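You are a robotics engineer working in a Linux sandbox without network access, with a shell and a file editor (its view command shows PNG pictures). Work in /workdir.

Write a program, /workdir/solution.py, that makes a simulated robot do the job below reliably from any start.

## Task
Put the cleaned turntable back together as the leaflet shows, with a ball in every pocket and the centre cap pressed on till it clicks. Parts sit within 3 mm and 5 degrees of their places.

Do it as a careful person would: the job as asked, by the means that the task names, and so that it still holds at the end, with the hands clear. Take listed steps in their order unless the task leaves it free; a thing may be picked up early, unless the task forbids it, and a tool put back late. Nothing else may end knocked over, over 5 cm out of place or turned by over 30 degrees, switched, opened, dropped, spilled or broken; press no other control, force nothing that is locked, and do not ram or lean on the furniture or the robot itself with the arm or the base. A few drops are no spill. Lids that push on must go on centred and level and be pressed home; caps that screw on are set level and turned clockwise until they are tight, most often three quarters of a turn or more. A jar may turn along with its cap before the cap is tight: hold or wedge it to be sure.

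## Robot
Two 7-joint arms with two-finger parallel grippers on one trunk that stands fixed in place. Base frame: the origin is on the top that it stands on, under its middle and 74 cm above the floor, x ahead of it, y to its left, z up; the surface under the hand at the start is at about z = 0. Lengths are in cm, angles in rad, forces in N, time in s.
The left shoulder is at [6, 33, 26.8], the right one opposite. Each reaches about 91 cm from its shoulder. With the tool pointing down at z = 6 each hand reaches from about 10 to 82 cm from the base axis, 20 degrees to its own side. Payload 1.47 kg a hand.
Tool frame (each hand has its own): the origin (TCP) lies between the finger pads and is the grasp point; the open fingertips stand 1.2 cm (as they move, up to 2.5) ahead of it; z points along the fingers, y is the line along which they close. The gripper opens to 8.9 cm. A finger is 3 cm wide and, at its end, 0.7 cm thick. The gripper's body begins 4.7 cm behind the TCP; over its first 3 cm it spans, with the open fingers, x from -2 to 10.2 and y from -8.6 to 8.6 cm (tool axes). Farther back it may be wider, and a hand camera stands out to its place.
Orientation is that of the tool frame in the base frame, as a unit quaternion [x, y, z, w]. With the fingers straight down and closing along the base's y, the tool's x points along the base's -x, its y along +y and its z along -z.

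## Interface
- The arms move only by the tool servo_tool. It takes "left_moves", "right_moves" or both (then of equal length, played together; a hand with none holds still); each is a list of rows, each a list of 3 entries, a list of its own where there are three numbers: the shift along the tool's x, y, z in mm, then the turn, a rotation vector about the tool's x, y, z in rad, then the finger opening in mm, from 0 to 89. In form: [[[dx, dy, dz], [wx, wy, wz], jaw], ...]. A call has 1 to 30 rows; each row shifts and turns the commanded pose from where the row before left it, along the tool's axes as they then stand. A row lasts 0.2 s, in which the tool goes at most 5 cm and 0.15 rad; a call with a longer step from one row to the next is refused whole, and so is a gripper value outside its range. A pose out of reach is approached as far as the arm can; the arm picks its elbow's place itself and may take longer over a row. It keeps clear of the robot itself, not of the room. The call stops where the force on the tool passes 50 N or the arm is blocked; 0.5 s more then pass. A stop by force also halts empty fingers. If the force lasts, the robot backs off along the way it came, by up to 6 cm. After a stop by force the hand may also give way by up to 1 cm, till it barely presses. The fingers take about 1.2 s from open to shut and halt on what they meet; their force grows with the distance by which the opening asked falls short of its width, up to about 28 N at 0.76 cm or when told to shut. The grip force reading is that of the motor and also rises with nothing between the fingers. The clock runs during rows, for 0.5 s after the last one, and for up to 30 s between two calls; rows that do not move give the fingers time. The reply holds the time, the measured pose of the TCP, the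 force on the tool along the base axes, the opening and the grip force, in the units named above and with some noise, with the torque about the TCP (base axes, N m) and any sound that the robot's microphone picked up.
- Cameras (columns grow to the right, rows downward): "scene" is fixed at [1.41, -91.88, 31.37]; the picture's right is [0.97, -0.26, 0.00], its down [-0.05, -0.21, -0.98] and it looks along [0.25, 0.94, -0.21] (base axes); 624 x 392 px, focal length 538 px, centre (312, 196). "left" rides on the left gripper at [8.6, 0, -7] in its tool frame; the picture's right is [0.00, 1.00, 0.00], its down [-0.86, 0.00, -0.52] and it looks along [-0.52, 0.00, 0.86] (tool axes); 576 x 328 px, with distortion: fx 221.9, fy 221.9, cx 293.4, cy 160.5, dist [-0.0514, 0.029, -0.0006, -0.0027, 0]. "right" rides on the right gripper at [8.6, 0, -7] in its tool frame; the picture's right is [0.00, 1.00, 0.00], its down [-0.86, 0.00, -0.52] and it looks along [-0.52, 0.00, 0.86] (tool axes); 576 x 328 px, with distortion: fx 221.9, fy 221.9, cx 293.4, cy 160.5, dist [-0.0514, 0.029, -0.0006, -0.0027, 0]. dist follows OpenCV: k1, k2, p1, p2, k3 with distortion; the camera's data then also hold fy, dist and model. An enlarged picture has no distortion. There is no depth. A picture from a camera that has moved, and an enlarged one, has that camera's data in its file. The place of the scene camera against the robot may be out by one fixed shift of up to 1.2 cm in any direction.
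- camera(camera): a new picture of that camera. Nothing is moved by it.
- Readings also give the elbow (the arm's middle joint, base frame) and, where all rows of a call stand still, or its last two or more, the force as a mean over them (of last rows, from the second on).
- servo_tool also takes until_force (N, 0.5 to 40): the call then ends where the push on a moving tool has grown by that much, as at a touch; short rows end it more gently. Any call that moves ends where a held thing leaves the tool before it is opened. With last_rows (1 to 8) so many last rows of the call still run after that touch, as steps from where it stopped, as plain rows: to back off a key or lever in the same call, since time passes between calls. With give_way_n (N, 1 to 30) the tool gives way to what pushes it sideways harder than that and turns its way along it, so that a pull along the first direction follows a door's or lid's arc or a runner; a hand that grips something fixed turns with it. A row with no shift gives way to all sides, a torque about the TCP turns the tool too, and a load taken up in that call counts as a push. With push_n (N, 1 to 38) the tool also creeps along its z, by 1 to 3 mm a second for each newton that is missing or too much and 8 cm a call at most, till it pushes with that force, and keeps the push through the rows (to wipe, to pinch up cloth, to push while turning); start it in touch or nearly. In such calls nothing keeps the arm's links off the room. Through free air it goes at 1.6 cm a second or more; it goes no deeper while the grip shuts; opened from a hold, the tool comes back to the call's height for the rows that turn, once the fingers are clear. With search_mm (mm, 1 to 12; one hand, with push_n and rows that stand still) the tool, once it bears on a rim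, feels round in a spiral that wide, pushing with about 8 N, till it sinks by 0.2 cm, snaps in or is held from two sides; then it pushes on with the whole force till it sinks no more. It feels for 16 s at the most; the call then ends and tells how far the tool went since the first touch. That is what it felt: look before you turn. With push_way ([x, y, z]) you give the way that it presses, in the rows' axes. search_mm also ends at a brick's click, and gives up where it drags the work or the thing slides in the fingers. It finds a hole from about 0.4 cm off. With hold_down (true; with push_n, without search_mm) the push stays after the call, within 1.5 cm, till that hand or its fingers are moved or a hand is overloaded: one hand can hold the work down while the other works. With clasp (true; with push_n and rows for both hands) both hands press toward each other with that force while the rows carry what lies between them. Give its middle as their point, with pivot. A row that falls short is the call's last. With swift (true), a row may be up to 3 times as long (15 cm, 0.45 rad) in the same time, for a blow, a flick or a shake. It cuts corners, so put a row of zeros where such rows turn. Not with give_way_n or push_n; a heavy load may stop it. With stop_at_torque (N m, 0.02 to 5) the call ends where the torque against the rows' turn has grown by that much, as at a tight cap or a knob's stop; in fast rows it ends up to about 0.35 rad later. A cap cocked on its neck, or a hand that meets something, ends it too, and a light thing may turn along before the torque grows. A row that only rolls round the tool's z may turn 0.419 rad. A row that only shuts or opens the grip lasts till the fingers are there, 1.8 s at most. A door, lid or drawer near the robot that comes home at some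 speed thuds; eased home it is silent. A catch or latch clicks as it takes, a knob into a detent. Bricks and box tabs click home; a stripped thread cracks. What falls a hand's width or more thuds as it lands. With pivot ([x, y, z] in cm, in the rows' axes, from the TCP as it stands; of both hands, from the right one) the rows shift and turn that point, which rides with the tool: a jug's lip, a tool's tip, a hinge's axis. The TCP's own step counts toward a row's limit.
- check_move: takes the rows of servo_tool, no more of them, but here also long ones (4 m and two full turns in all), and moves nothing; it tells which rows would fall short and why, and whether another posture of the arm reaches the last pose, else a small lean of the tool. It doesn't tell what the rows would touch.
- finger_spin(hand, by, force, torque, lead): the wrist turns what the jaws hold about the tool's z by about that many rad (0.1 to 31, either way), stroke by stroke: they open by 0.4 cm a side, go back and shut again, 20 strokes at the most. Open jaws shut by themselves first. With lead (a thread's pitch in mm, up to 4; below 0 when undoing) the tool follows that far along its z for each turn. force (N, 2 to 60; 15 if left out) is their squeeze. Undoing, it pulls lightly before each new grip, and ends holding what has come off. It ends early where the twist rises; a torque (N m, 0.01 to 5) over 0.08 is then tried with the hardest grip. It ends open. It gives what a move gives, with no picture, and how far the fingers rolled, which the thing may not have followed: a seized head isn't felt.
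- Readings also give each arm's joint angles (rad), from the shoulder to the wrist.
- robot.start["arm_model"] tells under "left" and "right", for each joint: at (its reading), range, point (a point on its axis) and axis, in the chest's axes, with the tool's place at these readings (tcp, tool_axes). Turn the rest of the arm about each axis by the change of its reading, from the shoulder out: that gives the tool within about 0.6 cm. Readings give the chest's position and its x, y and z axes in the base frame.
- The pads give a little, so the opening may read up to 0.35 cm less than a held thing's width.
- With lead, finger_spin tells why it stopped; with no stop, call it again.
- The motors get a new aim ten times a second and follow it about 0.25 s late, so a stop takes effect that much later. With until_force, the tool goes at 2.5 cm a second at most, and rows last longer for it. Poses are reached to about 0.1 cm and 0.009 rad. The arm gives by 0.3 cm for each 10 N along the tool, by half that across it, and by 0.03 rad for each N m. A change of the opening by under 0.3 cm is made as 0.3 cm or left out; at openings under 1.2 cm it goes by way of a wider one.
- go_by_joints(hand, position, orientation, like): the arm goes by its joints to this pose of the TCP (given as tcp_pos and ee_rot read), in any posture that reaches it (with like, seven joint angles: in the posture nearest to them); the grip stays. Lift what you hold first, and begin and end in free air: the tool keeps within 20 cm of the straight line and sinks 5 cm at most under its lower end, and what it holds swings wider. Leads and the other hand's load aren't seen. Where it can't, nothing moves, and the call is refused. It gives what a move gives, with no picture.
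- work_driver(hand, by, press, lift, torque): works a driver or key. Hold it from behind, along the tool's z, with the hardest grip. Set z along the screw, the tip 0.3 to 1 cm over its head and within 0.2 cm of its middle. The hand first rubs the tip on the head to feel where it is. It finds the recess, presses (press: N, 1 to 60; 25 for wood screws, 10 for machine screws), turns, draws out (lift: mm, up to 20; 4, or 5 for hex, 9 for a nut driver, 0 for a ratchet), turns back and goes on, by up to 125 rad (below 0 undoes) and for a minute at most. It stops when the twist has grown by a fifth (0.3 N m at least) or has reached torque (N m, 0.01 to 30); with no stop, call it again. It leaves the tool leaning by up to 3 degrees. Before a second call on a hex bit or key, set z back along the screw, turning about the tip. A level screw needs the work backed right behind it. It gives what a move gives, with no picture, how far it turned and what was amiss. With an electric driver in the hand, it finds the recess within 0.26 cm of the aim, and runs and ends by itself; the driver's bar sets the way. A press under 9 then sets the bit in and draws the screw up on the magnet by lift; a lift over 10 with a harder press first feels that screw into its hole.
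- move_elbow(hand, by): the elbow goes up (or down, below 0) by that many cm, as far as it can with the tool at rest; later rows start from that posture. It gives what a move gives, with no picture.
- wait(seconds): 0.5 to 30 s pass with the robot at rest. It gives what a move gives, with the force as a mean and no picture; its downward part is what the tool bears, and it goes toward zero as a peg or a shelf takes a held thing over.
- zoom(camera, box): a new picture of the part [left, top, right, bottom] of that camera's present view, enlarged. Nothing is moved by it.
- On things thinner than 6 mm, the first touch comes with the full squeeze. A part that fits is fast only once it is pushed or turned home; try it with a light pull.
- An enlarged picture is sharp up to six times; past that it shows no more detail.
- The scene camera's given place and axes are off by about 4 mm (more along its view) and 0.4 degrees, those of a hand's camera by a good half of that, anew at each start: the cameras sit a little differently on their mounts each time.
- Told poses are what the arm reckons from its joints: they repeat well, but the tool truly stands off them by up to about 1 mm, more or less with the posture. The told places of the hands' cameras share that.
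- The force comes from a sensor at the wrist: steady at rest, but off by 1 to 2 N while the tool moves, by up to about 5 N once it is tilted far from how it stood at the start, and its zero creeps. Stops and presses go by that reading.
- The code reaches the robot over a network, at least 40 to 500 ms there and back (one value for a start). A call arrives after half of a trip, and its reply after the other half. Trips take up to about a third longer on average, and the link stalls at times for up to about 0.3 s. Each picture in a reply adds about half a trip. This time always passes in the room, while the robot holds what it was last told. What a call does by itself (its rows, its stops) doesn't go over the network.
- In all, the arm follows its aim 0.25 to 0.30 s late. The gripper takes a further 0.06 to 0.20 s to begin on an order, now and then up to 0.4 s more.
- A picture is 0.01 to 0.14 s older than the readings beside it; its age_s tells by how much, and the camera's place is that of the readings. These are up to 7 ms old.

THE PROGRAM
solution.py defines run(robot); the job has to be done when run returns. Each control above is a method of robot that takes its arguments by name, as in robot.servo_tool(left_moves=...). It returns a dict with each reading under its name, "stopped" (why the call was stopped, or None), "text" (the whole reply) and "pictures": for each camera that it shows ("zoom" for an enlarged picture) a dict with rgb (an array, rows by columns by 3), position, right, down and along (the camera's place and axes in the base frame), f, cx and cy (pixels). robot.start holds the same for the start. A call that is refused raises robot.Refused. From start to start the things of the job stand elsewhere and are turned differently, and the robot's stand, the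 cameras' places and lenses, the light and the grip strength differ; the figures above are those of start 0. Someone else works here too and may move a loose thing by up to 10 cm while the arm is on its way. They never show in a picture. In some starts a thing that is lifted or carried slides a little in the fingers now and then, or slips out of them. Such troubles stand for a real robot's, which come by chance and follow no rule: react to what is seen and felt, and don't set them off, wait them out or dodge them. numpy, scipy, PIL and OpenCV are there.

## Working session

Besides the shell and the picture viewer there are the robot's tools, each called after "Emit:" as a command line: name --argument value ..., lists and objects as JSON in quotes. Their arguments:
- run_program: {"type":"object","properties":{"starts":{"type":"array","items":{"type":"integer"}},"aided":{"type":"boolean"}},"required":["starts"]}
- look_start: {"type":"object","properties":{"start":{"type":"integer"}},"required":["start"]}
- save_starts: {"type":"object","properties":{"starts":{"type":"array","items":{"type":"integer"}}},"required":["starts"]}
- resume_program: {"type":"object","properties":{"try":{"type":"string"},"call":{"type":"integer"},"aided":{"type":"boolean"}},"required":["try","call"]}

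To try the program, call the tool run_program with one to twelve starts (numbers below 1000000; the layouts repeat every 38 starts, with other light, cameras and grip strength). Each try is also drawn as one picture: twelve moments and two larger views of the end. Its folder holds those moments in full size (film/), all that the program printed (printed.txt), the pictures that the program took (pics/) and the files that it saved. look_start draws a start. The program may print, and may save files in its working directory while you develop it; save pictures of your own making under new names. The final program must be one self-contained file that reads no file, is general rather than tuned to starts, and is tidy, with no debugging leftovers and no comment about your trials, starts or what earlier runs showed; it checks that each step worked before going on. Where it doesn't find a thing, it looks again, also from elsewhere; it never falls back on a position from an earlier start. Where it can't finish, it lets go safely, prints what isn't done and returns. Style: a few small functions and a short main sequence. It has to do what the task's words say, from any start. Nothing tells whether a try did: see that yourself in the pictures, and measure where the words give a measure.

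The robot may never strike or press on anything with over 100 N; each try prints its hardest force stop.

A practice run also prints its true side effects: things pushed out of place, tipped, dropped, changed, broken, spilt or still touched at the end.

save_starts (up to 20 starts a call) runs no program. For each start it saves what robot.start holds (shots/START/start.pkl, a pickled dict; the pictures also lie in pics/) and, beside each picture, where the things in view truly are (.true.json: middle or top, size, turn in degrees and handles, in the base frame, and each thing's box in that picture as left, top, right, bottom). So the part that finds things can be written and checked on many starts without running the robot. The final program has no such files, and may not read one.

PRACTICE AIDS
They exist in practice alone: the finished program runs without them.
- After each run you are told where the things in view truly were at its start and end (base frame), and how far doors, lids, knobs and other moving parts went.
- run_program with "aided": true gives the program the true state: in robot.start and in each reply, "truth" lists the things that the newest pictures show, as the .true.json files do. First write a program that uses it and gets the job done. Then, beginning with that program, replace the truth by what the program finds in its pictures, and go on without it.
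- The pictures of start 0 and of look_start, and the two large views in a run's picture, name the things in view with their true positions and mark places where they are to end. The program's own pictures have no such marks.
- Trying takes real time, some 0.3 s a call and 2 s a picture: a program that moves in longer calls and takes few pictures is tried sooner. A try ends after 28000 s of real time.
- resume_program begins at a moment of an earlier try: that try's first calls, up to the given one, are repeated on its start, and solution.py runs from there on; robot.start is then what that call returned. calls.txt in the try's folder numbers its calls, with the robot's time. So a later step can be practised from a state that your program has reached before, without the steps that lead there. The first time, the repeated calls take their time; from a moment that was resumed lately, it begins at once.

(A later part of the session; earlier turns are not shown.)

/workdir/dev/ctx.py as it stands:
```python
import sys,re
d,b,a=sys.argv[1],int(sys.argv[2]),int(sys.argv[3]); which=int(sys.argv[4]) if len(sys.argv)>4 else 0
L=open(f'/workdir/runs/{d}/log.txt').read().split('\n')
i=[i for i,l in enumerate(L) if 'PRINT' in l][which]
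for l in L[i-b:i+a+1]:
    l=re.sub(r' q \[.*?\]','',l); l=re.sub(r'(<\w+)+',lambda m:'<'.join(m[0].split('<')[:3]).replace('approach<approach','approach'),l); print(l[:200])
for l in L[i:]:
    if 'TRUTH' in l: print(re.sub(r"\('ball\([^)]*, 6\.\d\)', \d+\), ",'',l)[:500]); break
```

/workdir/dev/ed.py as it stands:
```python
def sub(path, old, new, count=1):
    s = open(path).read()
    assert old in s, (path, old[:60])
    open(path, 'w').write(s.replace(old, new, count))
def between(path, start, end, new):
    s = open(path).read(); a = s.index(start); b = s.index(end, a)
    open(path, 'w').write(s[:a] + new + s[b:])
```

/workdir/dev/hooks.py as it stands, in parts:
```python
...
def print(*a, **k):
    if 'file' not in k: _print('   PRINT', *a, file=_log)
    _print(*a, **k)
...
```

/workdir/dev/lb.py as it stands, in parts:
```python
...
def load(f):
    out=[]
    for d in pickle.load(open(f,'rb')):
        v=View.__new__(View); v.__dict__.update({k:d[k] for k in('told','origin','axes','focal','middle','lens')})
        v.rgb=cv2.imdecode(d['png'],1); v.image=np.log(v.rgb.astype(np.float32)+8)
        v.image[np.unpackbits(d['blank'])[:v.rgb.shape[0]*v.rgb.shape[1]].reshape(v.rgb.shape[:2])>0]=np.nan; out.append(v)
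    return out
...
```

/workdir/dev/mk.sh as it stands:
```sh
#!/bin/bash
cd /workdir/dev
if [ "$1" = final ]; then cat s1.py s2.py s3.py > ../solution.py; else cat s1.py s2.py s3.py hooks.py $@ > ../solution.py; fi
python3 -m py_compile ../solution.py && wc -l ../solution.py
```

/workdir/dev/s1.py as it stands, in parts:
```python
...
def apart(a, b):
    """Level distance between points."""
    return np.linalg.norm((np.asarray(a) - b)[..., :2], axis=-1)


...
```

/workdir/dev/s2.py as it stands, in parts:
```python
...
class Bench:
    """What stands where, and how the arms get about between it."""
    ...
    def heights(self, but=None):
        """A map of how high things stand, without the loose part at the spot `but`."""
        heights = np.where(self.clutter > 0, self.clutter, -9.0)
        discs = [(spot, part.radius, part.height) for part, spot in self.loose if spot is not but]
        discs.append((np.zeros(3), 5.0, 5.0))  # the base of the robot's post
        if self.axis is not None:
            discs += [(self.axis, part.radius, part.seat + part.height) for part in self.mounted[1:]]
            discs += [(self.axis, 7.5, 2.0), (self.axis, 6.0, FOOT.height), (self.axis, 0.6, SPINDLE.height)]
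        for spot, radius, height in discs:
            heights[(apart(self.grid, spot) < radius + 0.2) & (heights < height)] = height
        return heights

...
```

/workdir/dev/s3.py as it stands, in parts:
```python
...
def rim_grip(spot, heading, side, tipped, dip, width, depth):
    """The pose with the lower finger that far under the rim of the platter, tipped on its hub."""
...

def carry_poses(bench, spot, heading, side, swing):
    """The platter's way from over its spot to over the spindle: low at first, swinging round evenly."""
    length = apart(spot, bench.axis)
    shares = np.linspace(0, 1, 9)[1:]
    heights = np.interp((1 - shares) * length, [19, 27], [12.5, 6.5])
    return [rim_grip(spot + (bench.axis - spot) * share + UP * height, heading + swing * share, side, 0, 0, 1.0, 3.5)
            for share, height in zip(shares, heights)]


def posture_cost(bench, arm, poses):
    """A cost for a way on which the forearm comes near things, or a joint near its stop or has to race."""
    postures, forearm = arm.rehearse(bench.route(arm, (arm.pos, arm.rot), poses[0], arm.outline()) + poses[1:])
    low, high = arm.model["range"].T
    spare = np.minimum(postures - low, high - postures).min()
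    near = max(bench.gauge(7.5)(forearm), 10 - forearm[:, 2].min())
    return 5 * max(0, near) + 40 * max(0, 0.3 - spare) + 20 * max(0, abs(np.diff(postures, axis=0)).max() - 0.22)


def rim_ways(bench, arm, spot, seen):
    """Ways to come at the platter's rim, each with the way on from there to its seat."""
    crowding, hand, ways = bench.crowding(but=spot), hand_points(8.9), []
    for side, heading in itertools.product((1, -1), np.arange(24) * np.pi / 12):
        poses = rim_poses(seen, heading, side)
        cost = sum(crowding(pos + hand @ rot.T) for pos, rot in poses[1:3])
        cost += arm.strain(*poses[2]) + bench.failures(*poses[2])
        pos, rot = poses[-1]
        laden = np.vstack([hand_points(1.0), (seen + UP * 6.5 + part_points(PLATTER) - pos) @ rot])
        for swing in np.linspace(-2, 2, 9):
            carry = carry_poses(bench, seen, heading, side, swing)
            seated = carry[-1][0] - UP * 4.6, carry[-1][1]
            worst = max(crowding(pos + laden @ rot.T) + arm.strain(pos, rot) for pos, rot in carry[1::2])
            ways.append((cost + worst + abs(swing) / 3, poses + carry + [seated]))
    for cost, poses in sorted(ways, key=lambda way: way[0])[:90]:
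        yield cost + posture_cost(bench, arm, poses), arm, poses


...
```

Emit:
resume_program --try "031_start70" --call 110 --aided true

```text
start 70: the program ran to its end; ended at 896 s after 234 calls; force stops 0; side effects: none; picture: runs/033_start70/film.png
truly, at the start (base frame, cm): brass bush middle [23.4, -10.7, 1.9], turned 14.0 degrees; ball cage middle [23.6, -21.2, 0.7], turned -178.0 degrees; steel ball middle [16.0, 0.9, 0.8], turned 89.0 degrees; steel ball middle [18.0, -3.7, 0.8], turned -39.0 degrees; steel ball middle [47.8, -17.1, 0.8], turned 88.0 degrees; steel ball middle [31.1, 1.4, 0.8], turned -41.0 degrees; steel ball middle [10.2, -0.3, 0.8], turned 117.0 degrees; steel ball middle [36.4, -1.7, 0.8], turned 82.0 degrees; steel ball middle [22.5, -6.9, 0.8], turned 174.0 degrees; steel ball middle [41.1, -29.1, 0.8], turned 50.0 degrees; top race middle [30.6, 30.3, 0.9], turned -132.0 degrees; turntable platter middle [39.3, 50.6, 1.5], turned -93.0 degrees; centre cap middle [12.2, 16.6, 0.6], turned 29.0 degrees; leaflet middle [56.2, 9.4, 13.3], turned -94.0 degrees; turntable foot middle [28.6, 12.0, 5.3], turned -90.0 degrees; ball holder middle [37.1, -13.5, 0.7], turned -90.0 degrees
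truly, at the end (base frame, cm): brass bush middle [28.6, 12.0, 7.9], turned 158.0 degrees; ball cage middle [28.6, 12.0, 6.7], turned -112.0 degrees; steel ball middle [16.0, 0.9, 0.8], turned 89.0 degrees; steel ball middle [18.0, -3.7, 0.8], turned -39.0 degrees; steel ball middle [47.8, -17.1, 0.8], turned 88.0 degrees; steel ball middle [34.6, -3.9, 0.8], turned -124.0 degrees; steel ball middle [10.2, -0.3, 0.8], turned 117.0 degrees; steel ball middle [45.0, -0.8, 0.8], turned 102.0 degrees; steel ball middle [22.5, -6.9, 0.8], turned 174.0 degrees; steel ball middle [41.1, -29.1, 0.8], turned 50.0 degrees; top race middle [32.1, 23.5, 1.5], turned -144.0 degrees; turntable platter middle [39.3, 50.6, 1.5], turned -93.0 degrees; centre cap middle [12.2, 16.6, 0.6], turned 29.0 degrees; sugar rose middle [21.4, 78.3, 2.7], turned -90.0 degrees; cake candle middle [26.6, 78.3, 5.0], turned -90.0 degrees; sugar rose middle [21.4, 83.5, 2.7], turned -90.0 degrees
Once more, as the fallen bush has to be laid where there is more room first.
Once more, as the cage has to be laid flat first.
```

```bash
cd /workdir/dev; python3 sumlog.py 033; grep -E "WAY|LIE|PRINT" ../runs/033_start70/log.txt | cut -c1-140; for d in 030_start58 031_start59 031_start62 031_start65 029_start42 031_start68 031_start69 031_start72 031_start61; do echo $d $(tail -1 ../runs/$d/calls.txt); grep TRUTH ../runs/$d/log.txt | tail -1 | sed -E "s/\('ball\([^)]*\)', [0-9]+\),? ?//g" | cut -c1-330; done
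```

```text
033_start70 END 895.9 calls 234 pics chk2 press [(3, 14)] | L76:stand_up 18.0/18.0; L81: the fallen bush has to be laid where the; L164: the cage has to be laid flat first.
   WAY left cost 2.8 best 2.8 polar [ 0.26 -0.2   0.  ] hover_over
   LIE (array([35.05,  3.  ,  0.  ]), np.float64(0.0)) TRUE d=[0.15 0.  ] z=-0.3 tilt=90 [88.0]
   WAY left cost 18.0 best 18.0 polar [0.8 0.4 0. ] stand_up
   PRINT Once more, as the fallen bush has to be laid where there is more room first.
   WAY left cost 2.7 best 2.7 polar [ 1.3  0.4 -0. ] set_down
   WAY right cost 1.5 best 1.5 polar [0.  0.2 0. ] hover_over
   LIE (array([ 18.05, -17.  ,   0.  ]), np.float64(175.0)) TRUE d=[0.05 0.1 ] z=-0.2 tilt=90 [88.0]
   WAY right cost 4.5 best 4.5 polar [-0.95  0.55  0.  ] stand_up
   WAY right cost 1.3 best 1.2 polar [-1.4  -1.02 -0.  ] set_down
   WAY left cost 1.5 best 1.5 polar [-0.26 -0.2  -0.  ] hover_over
   WAY left cost 0.0 best 0.0 polar [-0.26 -0.2  -0.  ] put_on
   WAY left cost 0.0 best 0.0 polar [-0.3  0.   0. ] inspect
   WAY left cost 0.0 best 0.0 polar [-0.26  0.    0.  ] hover_over
   PRINT Once more, as the cage has to be laid flat first.
   WAY left cost 3.5 best 3.5 polar [-0.  0. -0.] set_down
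   WAY left cost 0.3 best 0.3 polar [0. 0. 0.] hover_over
   WAY left cost 0.0 best 0.0 polar [-0.  0. -0.] put_on
   WAY left cost 0.0 best 0.0 polar [0. 0. 0.] press_home
030_start58 119 255.6 s camera
   TRUTH [('bush(20.9, -14.7, 1.0)', 90), ('cage(35.8, -24.5, 1.5)', 8), ('cap(21.9, -10.7, 0.6)', 0), ('foot(33.6, -13.0, 5.3)', 0), ('platter(21.1, 11.5, 1.5)', 0), ('race(41.7, -2.3, 0.9)', 0)]
031_start59 111 278.6 s camera
   TRUTH [('bush(18.9, 3.1, 1.0)', 90), ('cage(25.0, -6.1, 1.3)', 6), ('cap(31.2, -6.8, 0.6)', 0), ('foot(28.6, 6.9, 5.3)', 0), ('platter(25.0, 44.4, 1.5)', 0), ('race(33.6, 17.5, 1.6)', 7)]
031_start62 105 241.4 s camera
   TRUTH [('bush(26.4, -5.7, 1.0)', 90), ('cage(11.9, 0.5, 0.7)', 0), ('cap(39.7, 12.8, 0.6)', 0), ('foot(23.6, 7.0, 5.3)', 0), ('platter(36.4, 45.1, 1.5)', 0), ('race(32.0, 16.5, 1.4)', 5)]
031_start65 119 254.9 s camera
   TRUTH [('bush(-2.6, -9.1, 1.0)', 90), ('cage(33.5, -6.0, 1.2)', 5), ('cap(18.0, -1.9, 0.6)', 0), ('foot(33.6, 7.0, 5.3)', 0), ('platter(39.2, 46.0, 1.5)', 0), ('race(35.7, 19.1, 1.5)', 6)]
029_start42 203 535.1 s servo_tool
   TRUTH [('bush(36.3, 2.0, 1.0)', 90), ('cage(16.3, -0.6, 0.7)', 0), ('cap(51.2, 42.9, 0.6)', 0), ('foot(33.6, 17.0, 5.3)', 0), ('platter(23.3, 53.3, 1.5)', 0), ('race(44.6, 31.5, 0.9)', 0)]
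031_start68 129 255.9 s camera
   TRUTH [('bush(25.0, 2.1, 7.9)', 0), ('cage(19.1, -4.5, 1.4)', 6), ('cap(37.6, -1.7, 0.6)', 0), ('foot(23.6, 7.0, 5.3)', 0), ('platter(28.9, 48.4, 1.5)', 0), ('race(28.8, 19.8, 0.9)', 0)]
031_start69 105 255.1 s camera
   TRUTH [('bush(26.0, 11.4, 1.9)', 0), ('cage(34.9, 5.1, 1.4)', 7), ('cap(17.9, 8.5, 0.6)', 0), ('foot(33.6, 17.0, 5.3)', 0), ('platter(30.5, 53.5, 1.5)', 0), ('race(43.6, 34.3, 0.9)', 180)]
031_start72 105 233.5 s camera
   TRUTH []
031_start61 103 260.4 s camera
   TRUTH [('bush(34.8, 6.2, 1.9)', 0), ('cage(28.5, 5.4, 2.6)', 20), ('cap(47.6, 7.3, 0.6)', 0), ('foot(33.6, 17.0, 5.3)', 0), ('platter(27.4, 58.0, 1.5)', 0), ('race(42.9, 25.8, 0.9)', 0)]
```

Emit:
resume_program --try "030_start58" --call 119 --aided true

```text
start 58: the program ran to its end; ended at 716 s after 220 calls; force stops 0; side effects: none; picture: runs/034_start58/film.png
truly, at the start (base frame, cm): brass bush middle [14.2, -21.7, 1.9], turned 82.0 degrees; ball cage middle [27.0, -43.0, 0.7], turned -173.0 degrees; steel ball middle [53.0, -38.6, 0.8], turned 96.0 degrees; steel ball middle [38.9, -26.9, 0.8], turned -53.0 degrees; steel ball middle [37.2, -52.6, 0.8], turned 16.0 degrees; steel ball middle [54.7, -50.3, 0.8], turned -177.0 degrees; steel ball middle [23.3, -24.9, 0.8], turned -24.0 degrees; steel ball middle [43.6, -22.4, 0.8], turned 78.0 degrees; steel ball middle [58.4, -38.5, 0.8], turned -48.0 degrees; steel ball middle [50.1, -32.1, 0.8], turned -75.0 degrees; top race middle [44.9, 3.9, 0.9], turned -75.0 degrees; turntable platter middle [21.1, 11.5, 1.5], turned 157.0 degrees; centre cap middle [21.9, -10.7, 0.6], turned 86.0 degrees; leaflet middle [63.5, -13.0, 13.3], turned -90.0 degrees;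 turntable foot middle [33.6, -13.0, 5.3], turned -90.0 degrees; ball holder middle [42.1, -38.5, 0.7], turned -90.0 degrees
truly, at the end (base frame, cm): brass bush middle [33.5, -13.0, 7.9], turned -25.0 degrees; ball cage middle [33.6, -13.0, 6.7], turned -85.0 degrees; steel ball middle [53.0, -38.6, 0.8], turned 96.0 degrees; steel ball middle [41.9, -29.1, 0.8], turned 50.0 degrees; steel ball middle [37.2, -52.6, 0.8], turned 16.0 degrees; steel ball middle [54.7, -50.3, 0.8], turned -177.0 degrees; steel ball middle [43.6, -22.4, 0.8], turned 78.0 degrees; steel ball middle [58.4, -38.5, 0.8], turned -48.0 degrees; steel ball middle [50.1, -32.1, 0.8], turned -75.0 degrees; turntable platter middle [21.1, 11.5, 1.5], turned 157.0 degrees; centre cap middle [21.9, -10.5, 0.6], turned 86.0 degrees; sugar rose middle [26.4, 58.5, 2.7], turned -90.0 degrees; sugar rose middle [31.6, 63.7, 2.7], turned -90.0 degrees; cake candle middle [31.6, 58.5, 5.0], turned -90.0 degrees; sugar rose middle [26.4, 53.3, 2.7], turned -90.0 degrees; cake candle middle [36.8, 63.7, 5.0], turned -90.0 degrees
Once more, as the bush has slipped.
Once more, as the cage has to be laid flat first.
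```

Emit:
resume_program --try "031_start59" --call 111 --aided true

```text
start 59: the program ran to its end; ended at 758 s after 206 calls; force stops 0; side effects: none; picture: runs/035_start59/film.png
truly, at the start (base frame, cm): brass bush middle [12.2, 0.8, 1.9], turned 32.0 degrees; ball cage middle [16.5, -17.5, 0.7], turned 75.0 degrees; steel ball middle [31.4, -34.8, 0.8], turned 79.0 degrees; steel ball middle [40.3, 3.1, 0.8], turned 164.0 degrees; steel ball middle [45.5, 3.4, 0.8], turned -114.0 degrees; steel ball middle [8.5, 5.1, 0.8], turned -111.0 degrees; steel ball middle [41.5, 19.7, 0.8], turned -179.0 degrees; steel ball middle [17.3, 3.3, 0.8], turned -63.0 degrees; steel ball middle [22.4, -34.0, 0.8], turned -11.0 degrees; steel ball middle [45.6, -23.0, 0.8], turned 127.0 degrees; top race middle [30.9, 24.2, 0.9], turned -98.0 degrees; turntable platter middle [25.0, 44.4, 1.5], turned 83.0 degrees; centre cap middle [30.6, -6.1, 0.6], turned 171.0 degrees; ball holder middle [37.1, -18.5, 0.7], turned -90.0 degrees; leaflet middle [58.5, 7.0, 13.3], turned -90.0 degrees; turntable foot middle [28.6, 7.0, 5.3], turned -90.0 degrees
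truly, at the end (base frame, cm): brass bush middle [28.5, 6.9, 7.9], turned -44.0 degrees; ball cage middle [28.6, 6.9, 6.7], turned 114.0 degrees; steel ball middle [31.4, -34.8, 0.8], turned 79.0 degrees; steel ball middle [40.3, 3.1, 0.8], turned 164.0 degrees; steel ball middle [45.5, 3.4, 0.8], turned -114.0 degrees; steel ball middle [8.5, 5.1, 0.8], turned -111.0 degrees; steel ball middle [41.5, 19.7, 0.8], turned -179.0 degrees; steel ball middle [-3.4, 13.9, 0.8], turned -69.0 degrees; steel ball middle [22.4, -34.0, 0.8], turned -11.0 degrees; steel ball middle [45.6, -23.0, 0.8], turned 127.0 degrees; top race middle [33.6, 17.6, 1.5], turned -101.0 degrees; turntable platter middle [25.0, 44.4, 1.5], turned 83.0 degrees; centre cap middle [31.6, -7.0, 0.6], turned 173.0 degrees; sugar rose middle [21.4, 73.3, 2.7], turned -90.0 degrees; sugar rose middle [21.4, 78.5, 2.7], turned -90.0 degrees; cake candle middle [26.6, 73.3, 5.0], turned -90.0 degrees
Once more, as the cage has to be laid flat first.
```

Emit:
resume_program --try "031_start65" --call 119 --aided true

```text
start 65: the program ran to its end; ended at 808 s after 299 calls; force stops 0; side effects: none; picture: runs/036_start65/film.png
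truly, at the start (base frame, cm): brass bush middle [18.1, -24.1, 1.9], turned 27.0 degrees; ball cage middle [28.0, -22.0, 0.7], turned 74.0 degrees; steel ball middle [48.6, 8.6, 0.8], turned -123.0 degrees; steel ball middle [21.2, 12.4, 0.8], turned -54.0 degrees; steel ball middle [28.5, -10.0, 0.8], turned -64.0 degrees; steel ball middle [42.0, -5.4, 0.8], turned 44.0 degrees; steel ball middle [45.4, -36.8, 0.8], turned 131.0 degrees; steel ball middle [20.0, -12.2, 0.8], turned 128.0 degrees; steel ball middle [46.9, -32.6, 0.8], turned 15.0 degrees; steel ball middle [55.0, -22.3, 0.8], turned 18.0 degrees; top race middle [35.2, 23.2, 0.9], turned -106.0 degrees; turntable platter middle [39.2, 46.0, 1.5], turned 159.0 degrees; centre cap middle [18.0, -1.9, 0.6], turned 121.0 degrees; turntable foot middle [33.6, 7.0, 5.3], turned -90.0 degrees; leaflet middle [63.1, 4.7, 13.3], turned -91.0 degrees; ball holder middle [42.1, -18.5, 0.7], turned -90.0 degrees
truly, at the end (base frame, cm): brass bush middle [33.6, 7.0, 7.9], turned 107.0 degrees; ball cage middle [33.6, 7.0, 6.7], turned 114.0 degrees; steel ball middle [48.6, 8.6, 0.8], turned -123.0 degrees; steel ball middle [21.2, 12.4, 0.8], turned -54.0 degrees; steel ball middle [25.0, -17.1, 0.8], turned -15.0 degrees; steel ball middle [42.0, -5.4, 0.8], turned 44.0 degrees; steel ball middle [45.4, -36.8, 0.8], turned 131.0 degrees; steel ball middle [20.0, -12.2, 0.8], turned 128.0 degrees; steel ball middle [46.9, -32.6, 0.8], turned 15.0 degrees; steel ball middle [55.0, -22.3, 0.8], turned 18.0 degrees; top race middle [35.7, 19.1, 1.5], turned -117.0 degrees; turntable platter middle [45.2, 44.7, 1.5], turned 158.0 degrees; centre cap middle [18.0, -1.9, 0.6], turned 121.0 degrees; sugar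 rose middle [26.4, 73.3, 2.7], turned -90.0 degrees; sugar rose middle [26.4, 78.5, 2.7], turned -90.0 degrees; cake candle middle [31.6, 73.3, 5.0], turned -90.0 degrees
Once more, as the fallen bush has to be laid where there is more room first.
Once more, as the cage has to be laid flat first.
```

Emit:
resume_program --try "031_start61" --call 103 --aided true

```text
start 61: the program ran to its end; ended at 914 s after 256 calls; force stops 0; side effects: none; picture: runs/037_start61/film.png
truly, at the start (base frame, cm): brass bush middle [34.7, 6.2, 1.9], turned -81.0 degrees; ball cage middle [20.6, -6.5, 0.7], turned -27.0 degrees; steel ball middle [31.3, -17.4, 0.8], turned -20.0 degrees; steel ball middle [48.0, -23.5, 0.8], turned 162.0 degrees; steel ball middle [29.3, 5.7, 0.8], turned 71.0 degrees; steel ball middle [44.5, 15.9, 0.8], turned -97.0 degrees; steel ball middle [60.0, -8.9, 0.8], turned -62.0 degrees; steel ball middle [50.8, -13.2, 0.8], turned 151.0 degrees; steel ball middle [41.6, -20.6, 0.8], turned -15.0 degrees; top race middle [46.1, 33.8, 0.9], turned -90.0 degrees; turntable platter middle [27.4, 58.0, 1.5], turned -2.0 degrees; centre cap middle [47.6, 7.3, 0.6], turned 75.0 degrees; turntable foot middle [33.6, 17.0, 5.3], turned -90.0 degrees; ball holder middle [42.1, -8.5, 0.7], turned -90.0 degrees; leaflet middle [63.5, 17.0, 13.3], turned -90.0 degrees
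truly, at the end (base frame, cm): brass bush middle [33.6, 17.0, 7.9], turned -73.0 degrees; ball cage middle [33.6, 17.1, 6.7], turned 47.0 degrees; steel ball middle [18.9, 12.4, 0.8], turned -50.0 degrees; steel ball middle [31.3, -17.4, 0.8], turned -20.0 degrees; steel ball middle [48.0, -23.5, 0.8], turned 162.0 degrees; steel ball middle [30.3, 9.1, 0.8], turned -148.0 degrees; steel ball middle [44.5, 15.9, 0.8], turned -97.0 degrees; top race middle [42.9, 25.8, 0.9], turned -102.0 degrees; turntable platter middle [27.4, 58.0, 1.5], turned -2.0 degrees; centre cap middle [47.6, 7.3, 0.6], turned 75.0 degrees; sugar rose middle [26.4, 83.3, 2.7], turned -90.0 degrees; cake candle middle [31.6, 83.3, 5.0], turned -90.0 degrees; sugar rose middle [26.4, 88.5, 2.7], turned -90.0 degrees; heart topper middle [36.8, 83.3, 5.4], turned -90.0 degrees; decoration block middle [31.6, 88.5, 1.5], turned -90.0 degrees; chocolate brownie middle [30.6, -60.0, 1.1], turned -96.0 degrees
Once more, as the bush is not seen on the spindle.
Once more, as the bush is not seen on the spindle.
Once more, as the fingers do not get down round the bush.
Once more, as the cage has to be laid flat first.
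```

```bash
cd /workdir/dev; ./mk.sh
```

```text
1245 ../solution.py
```

Emit:
run_program --starts '[41,49]' --aided true

```text
start 41: the program ran to its end; ended at 856 s after 442 calls; force stops 0; side effects: none; picture: runs/038_start41/film.png
truly, at the start (base frame, cm): brass bush middle [50.5, -8.5, 1.9], turned 34.0 degrees; ball cage middle [22.5, -16.2, 0.7], turned 80.0 degrees; steel ball middle [35.2, -22.9, 0.8], turned -96.0 degrees; steel ball middle [32.4, -7.0, 0.8], turned 55.0 degrees; steel ball middle [33.4, 0.8, 0.8], turned -59.0 degrees; steel ball middle [43.4, 5.2, 0.8], turned 64.0 degrees; steel ball middle [49.7, 20.5, 0.8], turned -153.0 degrees; steel ball middle [41.7, -24.7, 0.8], turned -68.0 degrees; steel ball middle [21.5, 3.8, 0.8], turned -177.0 degrees; steel ball middle [57.1, -14.6, 0.8], turned 115.0 degrees; top race middle [45.2, 33.5, 0.9], turned -80.0 degrees; turntable platter middle [24.6, 44.7, 1.5], turned -180.0 degrees; centre cap middle [16.8, 21.4, 0.6], turned 78.0 degrees; ball holder middle [42.1, -8.5, 0.7], turned -90.0 degrees; turntable foot middle [33.6, 17.0, 5.3], turned -90.0 degrees; leaflet middle [63.5, 17.0, 13.3], turned -90.0 degrees
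truly, at the end (base frame, cm): brass bush middle [33.6, 17.0, 7.9], turned 53.0 degrees; ball cage middle [33.6, 17.0, 6.7], turned 107.0 degrees; steel ball middle [32.4, 20.9, 6.8], turned -43.0 degrees; steel ball middle [29.8, 19.0, 6.8], turned -15.0 degrees; steel ball middle [35.6, 20.6, 6.8], turned 164.0 degrees; top race middle [33.6, 17.0, 8.5], turned -139.0 degrees; turntable platter middle [33.6, 17.0, 9.4], turned 154.0 degrees; centre cap middle [33.6, 17.0, 10.4], turned 16.0 degrees; sugar rose middle [26.4, 83.3, 2.7], turned -90.0 degrees; cake candle middle [31.6, 83.3, 5.0], turned -90.0 degrees; sugar rose middle [26.4, 88.5, 2.7], turned -90.0 degrees; cake candle middle [31.6, 88.5, 5.0], turned -90.0 degrees; heart topper middle [36.8, 83.3, 5.4], turned -90.0 degrees; decoration block middle [31.6, 88.5, 1.5], turned -90.0 degrees; chocolate brownie middle [30.6, -60.0, 1.1], turned -96.0 degrees; cake candle middle [36.8, 88.5, 5.0], turned -90.0 degrees
Once more, as the centre cap does not go on.
The turntable is together, and its cap has clicked.

start 49: the program ran to its end; ended at 1771 s after 785 calls; force stops 0; side effects: none; picture: runs/038_start49/film.png
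truly, at the start (base frame, cm): brass bush middle [46.5, -21.1, 1.9], turned 29.0 degrees; ball cage middle [16.2, -6.3, 0.7], turned -91.0 degrees; steel ball middle [15.8, -20.3, 0.8], turned 79.0 degrees; steel ball middle [24.8, 0.7, 0.8], turned -153.0 degrees; steel ball middle [41.3, 0.0, 0.8], turned 97.0 degrees; steel ball middle [8.5, 11.0, 0.8], turned 98.0 degrees; steel ball middle [20.0, -24.8, 0.8], turned -43.0 degrees; steel ball middle [29.3, -5.0, 0.8], turned -161.0 degrees; steel ball middle [33.4, 1.1, 0.8], turned -175.0 degrees; steel ball middle [47.1, -16.4, 0.8], turned -169.0 degrees; top race middle [34.5, 28.9, 0.9], turned -25.0 degrees; turntable platter middle [19.6, 48.2, 1.5], turned -91.0 degrees; centre cap middle [41.4, 11.7, 0.6], turned 138.0 degrees; ball holder middle [37.1, -13.5, 0.7], turned -90.0 degrees; leaflet middle [57.5, 9.3, 13.3], turned -90.0 degrees; turntable foot middle [28.6, 12.0, 5.3], turned -90.0 degrees
truly, at the end (base frame, cm): brass bush middle [28.6, 12.0, 7.9], turned 74.0 degrees; ball cage middle [28.7, 12.0, 6.7], turned -98.0 degrees; top race middle [28.6, 12.0, 8.5], turned -59.0 degrees; turntable platter middle [20.2, 43.9, 1.5], turned -83.0 degrees; centre cap middle [38.0, 31.1, 0.6], turned 165.0 degrees; sugar rose middle [21.4, 78.3, 2.7], turned -90.0 degrees; cake candle middle [26.6, 78.3, 5.0], turned -90.0 degrees; sugar rose middle [21.4, 83.5, 2.7], turned -90.0 degrees; cake candle middle [26.6, 83.5, 5.0], turned -90.0 degrees; heart topper middle [31.8, 78.3, 5.4], turned -90.0 degrees; cake candle middle [31.8, 83.5, 5.0], turned -90.0 degrees; sugar rose middle [26.6, 88.7, 2.7], turned -90.0 degrees; decoration block middle [26.6, 83.5, 1.5], turned -90.0 degrees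; chocolate brownie middle [25.6, -65.0, 1.1], turned -96.0 degrees
Once more, as the left arm was stopped on its way.
Once more, as the left arm was stopped on its way.
Once more, as the left arm was stopped on its way.
Once more, as the left arm was stopped on its way.
Once more, as the left arm was stopped on its way.
Once more, as the platter has slipped.
Once more, as the left arm was stopped on its way.
Stopped, as the platter has slipped. Not mounted: platter, centre cap
```

```bash
cd /workdir/dev; python3 sumlog.py 038; python3 ctx.py 038_start49 16 8 0 | cut -c1-190; echo; python3 ctx.py 038_start41 10 2 0 | cut -c1-330
```

```text
038_start41 END 856.0 calls 442 pics chk2 press [(6, 25), (1, 7), (1, 8), (4, 26)] | pl[ 0.1 -0.2  0.8]; search@13.67!; L370: the centre cap does not go on.
038_start49 END 1771.1 calls 785 pic chk18 press [(8, 19), (1, 8)] | search@10.35; search@10.71; L383: the left arm was stopped on its way.; L432: the left arm was stopped on its way.; L482: the left arm was stopped on its way.; L531: the left arm was stopped on its way.; L579: the left arm was stopped on its way.; L631: the platter has slipped.; L679: the left arm was stopped on its way.; L727:he platter has slipped. Not mounted: plat
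   WAY right cost 1.0 best 1.0 polar [0. 0. 0.] put_platter
382 zoom right pic 53 find_axis<put_platter<mount
   SEE spindle [28.71 12.03  0.  ] off [ 0.06 -0.19] dr=-0.010 q=0.86 s=0.72 TRUE d=[-0.11 -0.03] z=0.0 tilt=0 z0 0.0
385 t=753.0 l [21.07, 49.94, 21.96] F [-0.5, 0.6, 0.0] w 8.87 g 0.0 go<approach M [-0.1, -0.08, -0.01]  
   WAY left cost 2.1 best 2.1 polar [0. 0. 0.] pick_platter
386 zoom left pic 54 pick_platter<put_platter<mount
   SEE platter [19.69 48.36  0.  ] off [-0.06 -0.14] dr=-0.041 q=0.98 s=0.75 TRUE d=[-0.09 -0.16] z=0.0 tilt=0 z0 0.0
389 t=767.3 l [19.7, 58.85, 10.67] F [-3.0, 1.3, -0.8] w 8.87 g 0.0 go<approach M [-0.19, -0.16, 0.4]  
   WAY left cost 0.5 best 0.5 polar [ 0.49  0.   -1.57] pick_platter
390 t=770.8 l [19.68, 58.91, 5.69] F [-2.6, 1.5, -0.8] w 8.87 g 0.0 feel<pick_platter<put_platter M [-0.21, -0.15, 0.34]  
391 t=773.3 l [19.66, 55.9, 5.64] F [-2.7, 1.7, -1.1] w 8.87 g 0.0 feel<pick_platter<put_platter M [-0.27, -0.15, 0.35]  
392 t=776.8 l [19.68, 56.26, 5.8] F [-3.0, 2.1, -1.6] w 1.63 g 0.3 pick_platter<put_platter<mount M [-0.18, -0.11, 0.4]  
393 t=778.3 l [19.68, 56.24, 5.78] F [-2.6, 1.3, -0.9] w 1.0 g 27.7 set_jaw<pick_platter<put_platter M [-0.34, -0.12, 0.4]  
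394 t=780.8 l [19.67, 57.43, 8.86] F [-3.1, 1.7, -5.1] w 1.0 g 27.6 go<pick_platter<put_platter M [0.35, 0.0, 0.44]  
395 t=783.6 l [20.81, 52.79, 8.85] F [-2.8, 2.2, -5.2] w 1.0 g 27.9 go<put_platter<mount M [0.33, -0.01, 0.42]  
396 t=785.0 l [20.87, 52.75, 8.85] F [-2.9, 1.6, -5.2] w 1.0 g 27.8 go<put_platter<mount M [0.29, -0.01, 0.47] stopped in row 3 (left hand): TOUCH 
   PRINT Once more, as the left arm was stopped on its way.
398 t=787.1 r [27.88, 11.34, 34.25] F [0.6, -0.2, -0.3] w 8.87 g 0.0 rise<park<let_go  
400 t=795.1 r [12.82, -74.21, 34.14] F [0.6, 0.0, -0.5] w 8.87 g 0.0 park<let_go  
401 t=797.2 r [9.15, -74.97, 34.07] F [0.9, -0.1, -0.4] w 8.87 g 0.0 park<let_go  
402 t=798.6 r [9.01, -74.84, 33.98] F [1.0, 0.0, -0.7] w 8.87 g 0.0 settle_posture<park<let_go  
403 t=800.3 l [19.58, 57.3, 8.9] F [-3.1, 1.9, -4.9] w 1.0 g 27.8 put_back_platter<let_go M [0.37, -0.01, 0.43]  
404 t=803.0 l [19.66, 56.22, 5.84] F [-2.9, 1.6, -2.4] w 1.0 g 27.9 put_back_platter<let_go M [-0.15, -0.07, 0.32]  
405 t=804.3 l [19.68, 56.25, 5.84] F [-2.9, 2.3, -1.7] w 1.6 g 0.8 set_jaw<put_back_platter<let_go M [-0.22, -0.12, 0.41]  
406 t=807.8 l [19.59, 55.84, 5.73] F [-2.5, 1.8, -0.9] w 8.87 g 0.0 put_back_platter<let_go M [-0.25, -0.15, 0.32]  
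   TRUTH [('bush(28.6, 12.0, 7.9)', 0), ('cage(28.7, 12.0, 6.7)', 0), ('cap(38.0, 31.1, 0.6)', 0), ('foot(28.6, 12.0, 5.3)', 0), ('platter(19.5, 47.4, 1.5)', 0), ('race(28.6, 12.0, 8.5)', 0)

364 t=678.8 r [16.13, 20.36, 4.33] F [0.5, 0.1, 0.1] w 2.76 g 28.0 go<take<pick  
367 t=683.3 r [30.19, 14.81, 15.5] F [0.5, 0.2, 0.4] w 2.76 g 27.7 go<approach  
   WAY right cost 0.0 best 0.0 polar [-0.53 -0.8  -0.  ] put_on
368 zoom right pic 56 find_axis<put_on<mount
   HELD centre cap true-est in tool axes [ 0.09 -0.02  0.11] tilt 0 lean 0.72
   SEE platter [33.68 16.88  7.9 ] off [ 0.09 -0.03] dr=-0.007 q=1.00 s=0.65 TRUE d=[-0.08  0.12] z=7.9 tilt=0 z0 7.9
369 t=685.1 r [32.77, 16.29, 14.69] F [0.5, 0.1, 0.5] w 2.76 g 28.2 slide_on<put_on<mount  
370 t=688.0 r [32.76, 16.34, 13.73] F [0.2, -0.1, 1.4] w 2.76 g 28.2 feel<slide_on<put_on stopped in row 10 (right hand): TOUCH 
371 t=705.3 r [32.46, 15.69, 13.67] F [2.9, -0.8, 9.5] w 2.73 g 28.3 push<slide_on<put_on  {'the right tool went since the first touch': [-0.27, -0.69, -0.02]}
372 t=706.6 r [32.11, 15.62, 15.08] F [0.2, -0.2, 0.3] w 2.73 g 27.8 shift<slide_on<put_on  
   PRINT Once more, as the centre cap does not go on.
373 check r (row 13: the arm would meet the robot's body; short by 0.4 c
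375 check r (row 13: the arm would meet the robot's body; short by 0.4 c
   TRUTH [('bush(33.5, 17.0, 7.9)', 0), ('cage(33.6, 17.0, 6.7)', 0), ('cap(26.1, -5.0, 0.6)', 0), ('foot(33.6, 17.0, 5.3)', 0), ('platter(33.5, 17.0, 9.4)', 0), ('race(33.5, 17.0, 8.5)', 0)]
```

```bash
cd /workdir; grep -nE "go<put_platter|PRINT|go<pick_platter|set_jaw<pick_platter|WAY.*pick_platter" runs/038_start49/log.txt | sed -E 's/<[a-z_<]+//; s/ q \[.*\]//' | cut -c1-170 | head -70; echo; grep -E "go<put_platter" runs/038_start41/log.txt | sed -E 's/<[a-z_<]+//; s/ q \[.*\]//' | cut -c1-170
```

```text
371:   WAY left cost 2.1 best 2.1 polar [0. 0. 0.] pick_platter
375:   WAY left cost 0.5 best 0.5 polar [ 0.49  0.   -1.57] pick_platter
379:393 t=778.3 l [19.68, 56.24, 5.78] F [-2.6, 1.3, -0.9] w 1.0 g 27.7 set_jaw M [-0.34, -0.12, 0.4]  
380:394 t=780.8 l [19.67, 57.43, 8.86] F [-3.1, 1.7, -5.1] w 1.0 g 27.6 go M [0.35, 0.0, 0.44]  
381:395 t=783.6 l [20.81, 52.79, 8.85] F [-2.8, 2.2, -5.2] w 1.0 g 27.9 go M [0.33, -0.01, 0.42]  
382:396 t=785.0 l [20.87, 52.75, 8.85] F [-2.9, 1.6, -5.2] w 1.0 g 27.8 go M [0.29, -0.01, 0.47] stopped in row 3 (left hand): TOUCH 
383:   PRINT Once more, as the left arm was stopped on its way.
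421:   WAY left cost 2.4 best 2.4 polar [0. 0. 0.] pick_platter
425:   WAY left cost 0.8 best 0.8 polar [ 0.17  0.   -1.57] pick_platter
429:447 t=917.4 l [25.18, 53.01, 5.75] F [-2.3, 2.2, 0.8] w 1.0 g 27.3 set_jaw M [-0.06, -0.18, 0.44]  
430:448 t=919.8 l [25.99, 53.81, 8.85] F [-2.4, 2.5, -3.7] w 1.0 g 27.8 go M [0.39, -0.4, 0.51]  
431:449 t=922.5 l [26.66, 50.85, 8.87] F [-1.2, 4.1, -3.3] w 1.0 g 27.7 go M [0.41, -0.4, 0.45] stopped in row 9 (left hand): TOUCH 
432:   PRINT Once more, as the left arm was stopped on its way.
471:   WAY left cost 2.6 best 2.6 polar [0. 0. 0.] pick_platter
475:   WAY left cost 0.6 best 0.6 polar [ 0.51  0.   -1.57] pick_platter
479:501 t=1054.0 l [14.74, 54.21, 5.81] F [-4.0, 1.7, -0.7] w 1.0 g 27.9 set_jaw M [-0.44, -0.36, 0.37]  
480:502 t=1056.3 l [14.18, 55.09, 8.85] F [-3.5, 1.5, -5.9] w 1.0 g 27.9 go M [0.2, 0.11, 0.32]  
481:503 t=1058.7 l [15.48, 52.41, 8.88] F [-2.2, 1.7, -6.0] w 1.0 g 28.0 go M [0.23, 0.1, 0.56] stopped in row 8 (left hand): TOUCH 
482:   PRINT Once more, as the left arm was stopped on its way.
520:   WAY left cost 2.7 best 2.7 polar [0. 0. 0.] pick_platter
524:   WAY left cost 0.5 best 0.5 polar [ 0.48  0.   -1.57] pick_platter
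528:554 t=1186.4 l [19.33, 54.44, 5.83] F [-2.9, 1.9, -0.7] w 1.0 g 27.8 set_jaw M [-0.24, -0.12, 0.42]  
529:555 t=1188.7 l [19.32, 55.57, 8.91] F [-3.8, 1.1, -5.6] w 1.0 g 27.6 go M [0.27, -0.01, 0.55]  
530:556 t=1190.7 l [19.87, 53.86, 8.95] F [-3.3, 2.0, -5.0] w 1.0 g 27.7 go M [0.35, -0.01, 0.49] stopped in row 6 (left hand): TOUCH 
531:   PRINT Once more, as the left arm was stopped on its way.
568:   WAY left cost 2.9 best 2.9 polar [0. 0. 0.] pick_platter
572:   WAY left cost 0.5 best 0.5 polar [ 0.48  0.   -1.57] pick_platter
576:606 t=1319.4 l [19.25, 53.54, 5.73] F [-3.5, 1.6, -0.8] w 1.0 g 28.1 set_jaw M [-0.22, -0.14, 0.49]  
577:607 t=1321.7 l [19.21, 54.77, 8.8] F [-3.4, 1.8, -5.7] w 1.0 g 28.0 go M [0.24, -0.02, 0.48]  
578:608 t=1323.3 l [19.53, 53.94, 8.89] F [-2.7, 2.4, -5.2] w 1.0 g 28.5 go M [0.25, 0.0, 0.49] stopped in row 4 (left hand): TOUCH 
579:   PRINT Once more, as the left arm was stopped on its way.
621:   WAY left cost 3.0 best 3.0 polar [0. 0. 0.] pick_platter
625:   WAY left cost 0.6 best 0.6 polar [-0.32  0.   -1.57] pick_platter
629:665 t=1467.8 l [24.7, 50.65, 5.77] F [-3.1, 1.9, 1.1] w 1.0 g 28.4 set_jaw M [0.0, -0.26, 0.5]  
630:666 t=1470.1 l [25.62, 51.59, 8.83] F [-1.6, 3.3, -4.3] w 1.36 g 27.7 go M [0.55, -0.57, 0.64]  
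631:   PRINT Once more, as the platter has slipped.
668:   WAY left cost 2.9 best 2.9 polar [0. 0. 0.] pick_platter
672:   WAY left cost 0.5 best 0.5 polar [ 0.48  0.   -1.57] pick_platter
676:716 t=1600.5 l [19.51, 52.94, 5.79] F [-3.0, 1.9, -0.7] w 1.0 g 28.0 set_jaw M [-0.28, -0.13, 0.42]  
677:717 t=1602.9 l [19.46, 54.17, 8.89] F [-3.4, 2.6, -5.3] w 1.0 g 27.8 go M [0.31, -0.01, 0.49]  
678:718 t=1604.4 l [19.7, 53.77, 8.84] F [-2.7, 2.1, -5.5] w 1.0 g 27.9 go M [0.29, -0.02, 0.71] stopped in row 3 (left hand): TOUCH 
679:   PRINT Once more, as the left arm was stopped on its way.
717:   WAY left cost 3.0 best 3.0 polar [0. 0. 0.] pick_platter
721:   WAY left cost 0.5 best 0.5 polar [ 0.48  0.   -1.57] pick_platter
725:769 t=1735.2 l [19.69, 52.22, 5.76] F [-3.5, 1.8, -0.5] w 1.0 g 27.9 set_jaw M [-0.2, -0.15, 0.5]  
726:770 t=1737.5 l [19.73, 53.5, 8.92] F [-2.6, 3.6, -5.6] w 1.39 g 27.9 go M [0.48, -0.08, 0.62]  
727:   PRINT Stopped, as the platter has slipped. Not mounted: platter, centre cap

333 t=617.5 l [23.36, 49.76, 10.07] F [-0.7, 0.8, -4.7] w 0.99 g 27.9 go M [0.38, 0.12, 0.11]  
334 t=620.2 l [24.55, 46.35, 12.78] F [-1.0, 0.8, -4.5] w 0.99 g 28.1 go M [0.41, 0.12, 0.14]  
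335 t=622.7 l [25.62, 42.9, 14.85] F [-0.8, 1.0, -4.3] w 0.99 g 27.9 go M [0.44, 0.13, 0.09]  
336 t=625.1 l [26.79, 39.49, 14.88] F [-1.0, 1.0, -4.1] w 0.99 g 27.6 go M [0.43, 0.13, 0.13]  
337 t=627.4 l [27.89, 35.96, 14.79] F [-0.9, 0.6, -4.4] w 0.99 g 27.9 go M [0.42, 0.13, 0.13]  
338 t=629.7 l [29.01, 32.54, 14.81] F [-0.6, 0.4, -4.3] w 0.99 g 27.5 go M [0.44, 0.13, 0.1]  
339 t=632.0 l [30.03, 29.02, 14.87] F [-0.9, 0.7, -4.5] w 0.99 g 27.8 go M [0.41, 0.12, 0.13]  
340 t=634.3 l [31.3, 25.61, 14.79] F [-0.8, 0.7, -4.2] w 0.99 g 27.8 go M [0.45, 0.13, 0.11]  
```

View /workdir/runs/038_start49/film.png

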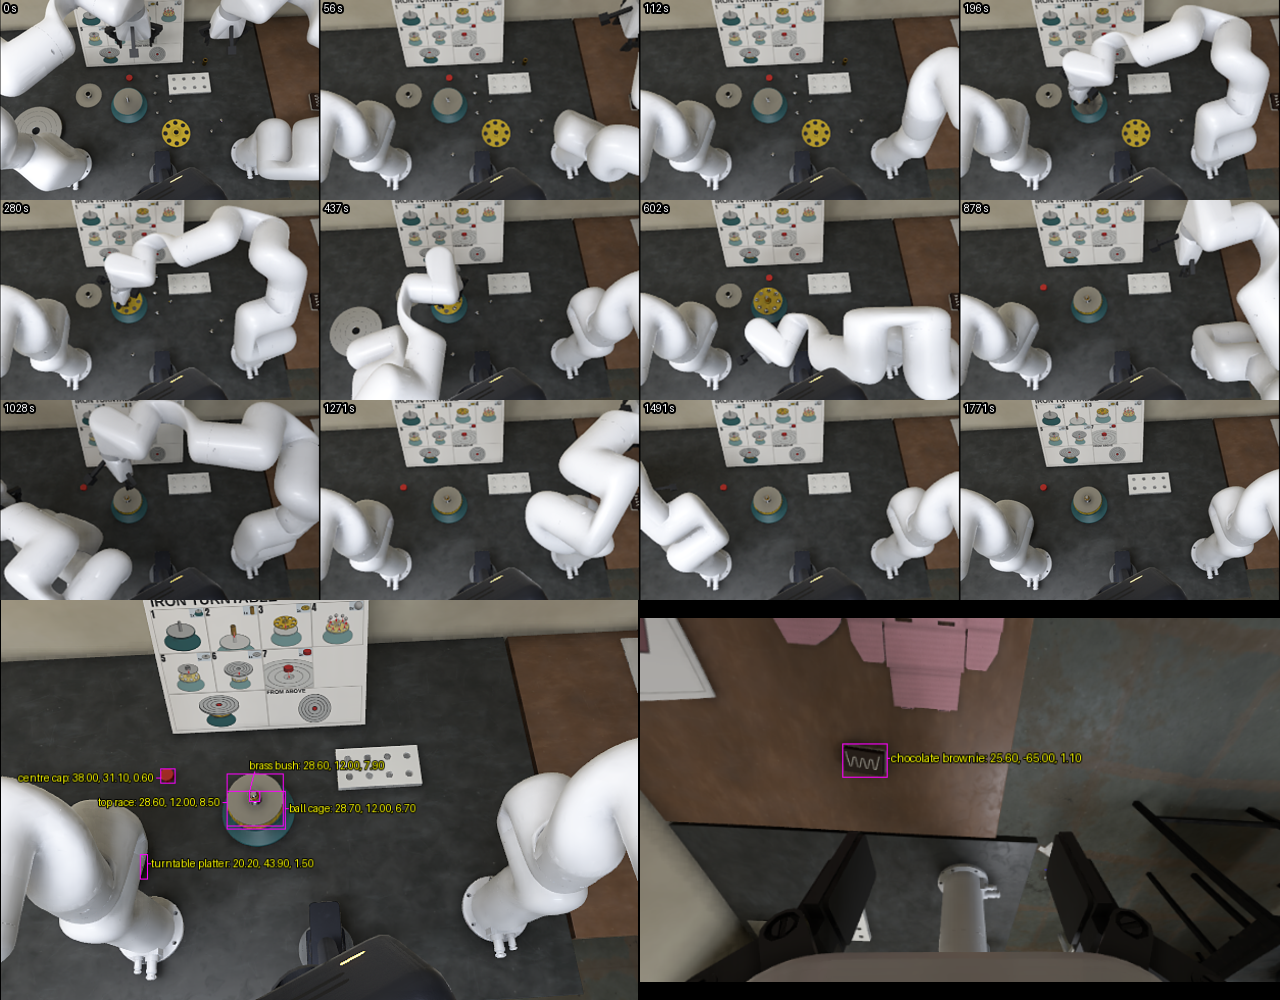

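```bash
cd /workdir/dev; cat > e2.py <<'EOF'
from ed import *
sub('s2.py', '''        discs.append((np.zeros(3), 5.0, 5.0))  # the base of the robot's post
''', '''        discs += [(np.zeros(3), 5.0, 5.0)] + [(arm.base, 8.0, 15.0) for arm in self.arms]  # the robot's post and arms
''')
between('s3.py', 'def carry_poses', 'def posture_cost', '''def carry_poses(bench, arm, spot, heading, side, swing):
    """The platter's way to over the spindle: low at first, clear of the arm's base, swinging round evenly."""
    shares = np.linspace(0, 1, 9)[1:]
    spots = spot + np.outer(shares, bench.axis - spot)
    spots += (spots - arm.base) * np.maximum(0, 21.5 / apart(spots, arm.base) - 1)[:, None]
    spots[:, 2] = np.interp(apart(spots, bench.axis), [19, 27], [12.5, 6.5])
    return [rim_grip(place, heading + swing * share, side, 0, 0, 1.0, 3.5) for share, place in zip(shares, spots)]


''')
sub('s3.py', 'carry_poses(bench, seen, heading', 'carry_poses(bench, arm, seen, heading')
EOF
python3 e2.py; ./mk.sh; python3 - <<'EOF'
import json,glob,numpy as np
for s in range(38):
    T={}
    for f in glob.glob(f'/workdir/shots/{s}/pics/*.true.json'):
        d=json.load(open(f)); d=d if isinstance(d,list) else d.get('things',d)
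        for t in d: T[t['name']]=np.array(t['centre'])
    if 'turntable platter' not in T or 'turntable foot' not in T: print(s,'?'); continue
    p,f=T['turntable platter'][:2],T['turntable foot'][:2]
    b=np.array([6,33*np.sign(p[1]-f[1])]); L=p+(f-p)*np.linspace(0,1,50)[:,None]
    print(s,p,f,round(np.linalg.norm(p-b),1),round(np.linalg.norm(L-b,axis=1).min(),1),end=' | ')
EOF
```

```text
1245 ../solution.py
0 [22.9 10.5] [ 33.6 -13. ] 28.1 28.1 | 1 [35.5 35.3] [33.6 -3. ] 29.6 29.4 | 2 [32.6 49.4] [28.6 12. ] 31.2 24.7 | 3 [24.6 44.7] [33.6 17. ] 22.0 21.3 | 4 [23.3 53.3] [33.6 17. ] 26.7 22.2 | 5 [30.  42.3] [33.6  7. ] 25.7 24.8 | 6 [21.   6.8] [ 33.6 -23. ] 30.2 30.2 | 7 [41.8 50.3] [33.6  7. ] 39.8 32.0 | 8 [39.3 58.7] [33.6 17. ] 42.1 29.5 | 9 [42.  42.9] [33.6  7. ] 37.3 32.8 | 10 [28.5 27. ] [ 33.6 -13. ] 23.3 23.3 | 11 [19.6 48.2] [28.6 12. ] 20.4 16.9 | 12 [29.9 58.6] [33.6 17. ] 35.0 26.1 | 13 [36.7 53.3] [33.6 12. ] 36.8 29.1 | 14 [46.5 35.5] [33.6 -3. ] 40.6 37.6 | 15 [40.9 45.1] [33.6  7. ] 36.9 32.0 | 16 [24.8 49. ] [33.6 12. ] 24.7 22.0 | 17 [18.7 54.1] [33.6 17. ] 24.6 19.6 | 18 [34.4 52.5] [33.6 12. ] 34.5 28.0 | 19 [42.2 45.4] [33.6  7. ] 38.3 32.6 | 20 [21.1 11.5] [ 33.6 -13. ] 26.3 26.3 | 21 [25.  44.4] [28.6  7. ] 22.2 20.0 | 22 [23.1  7.5] [ 33.6 -23. ] 30.7 30.7 | 23 [27.4 58. ] [33.6 17. ] 32.9 24.9 | 24 [36.4 45.1] [23.6  7. ] 32.7 25.0 | 25 [26.7 43.6] [33.6 12. ] 23.3 22.5 | 26 [22.8 54.8] [33.6 17. ] 27.5 22.1 | 27 [39.3 46. ] [33.6  7. ] 35.7 31.1 | 28 [23.4 57.5] [23.6 17. ] 30.1 17.5 | 29 [40.6 54.9] [33.6 17. ] 40.9 30.0 | 30 [28.9 48.4] [23.6  7. ] 27.6 20.8 | 31 [30.5 53.5] [33.6 17. ] 31.9 26.1 | 32 [39.3 50.6] [28.6 12. ] 37.7 27.4 | 33 [34.7 58.8] [33.6 17. ] 38.6 28.0 | 34 [21.9 54. ] [33.6 17. ] 26.3 21.5 | 35 [27.5 41.2] [33.6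  2. ] 23.0 22.5 | 36 [28.6 55.7] [33.6 17. ] 32.0 25.3 | 37 [22.1  4.8] [ 33.6 -23. ] 32.5 32.5 | 
```

```bash
cd /workdir/dev; cat s1.py s2.py s3.py > /tmp/sol.py; cd /tmp; python3 - <<'EOF'
import sol, pickle, numpy as np, types
st=pickle.load(open('/workdir/shots/11/start.pkl','rb'))
b=sol.Bench(types.SimpleNamespace(start=st)); b.axis=np.array([28.6,12,0.]); spot=np.array([19.6,48.2,0]); b.loose=[(sol.PLATTER,spot)]
a=b.arms[0]
for p,r in sol.carry_poses(b,a,spot,-np.pi/2,-1,0): print(p.round(1))
w=sorted(sol.rim_ways(b,a,spot,spot),key=lambda w:w[0]); print([round(x[0],1) for x in w[:8]])
EOF
```

```text
[23.4 54.6  8.9]
[26.  49.8  8.9]
[27.4 44.  11.8]
[27.2 38.6 14.9]
[26.1 34.2 14.9]
[26.4 30.  14.9]
[27.5 25.5 14.9]
[28.6 21.  14.9]
[np.float64(0.5), np.float64(0.5), np.float64(0.6), np.float64(0.6), np.float64(0.6), np.float64(0.6), np.float64(0.7), np.float64(0.7)]
```

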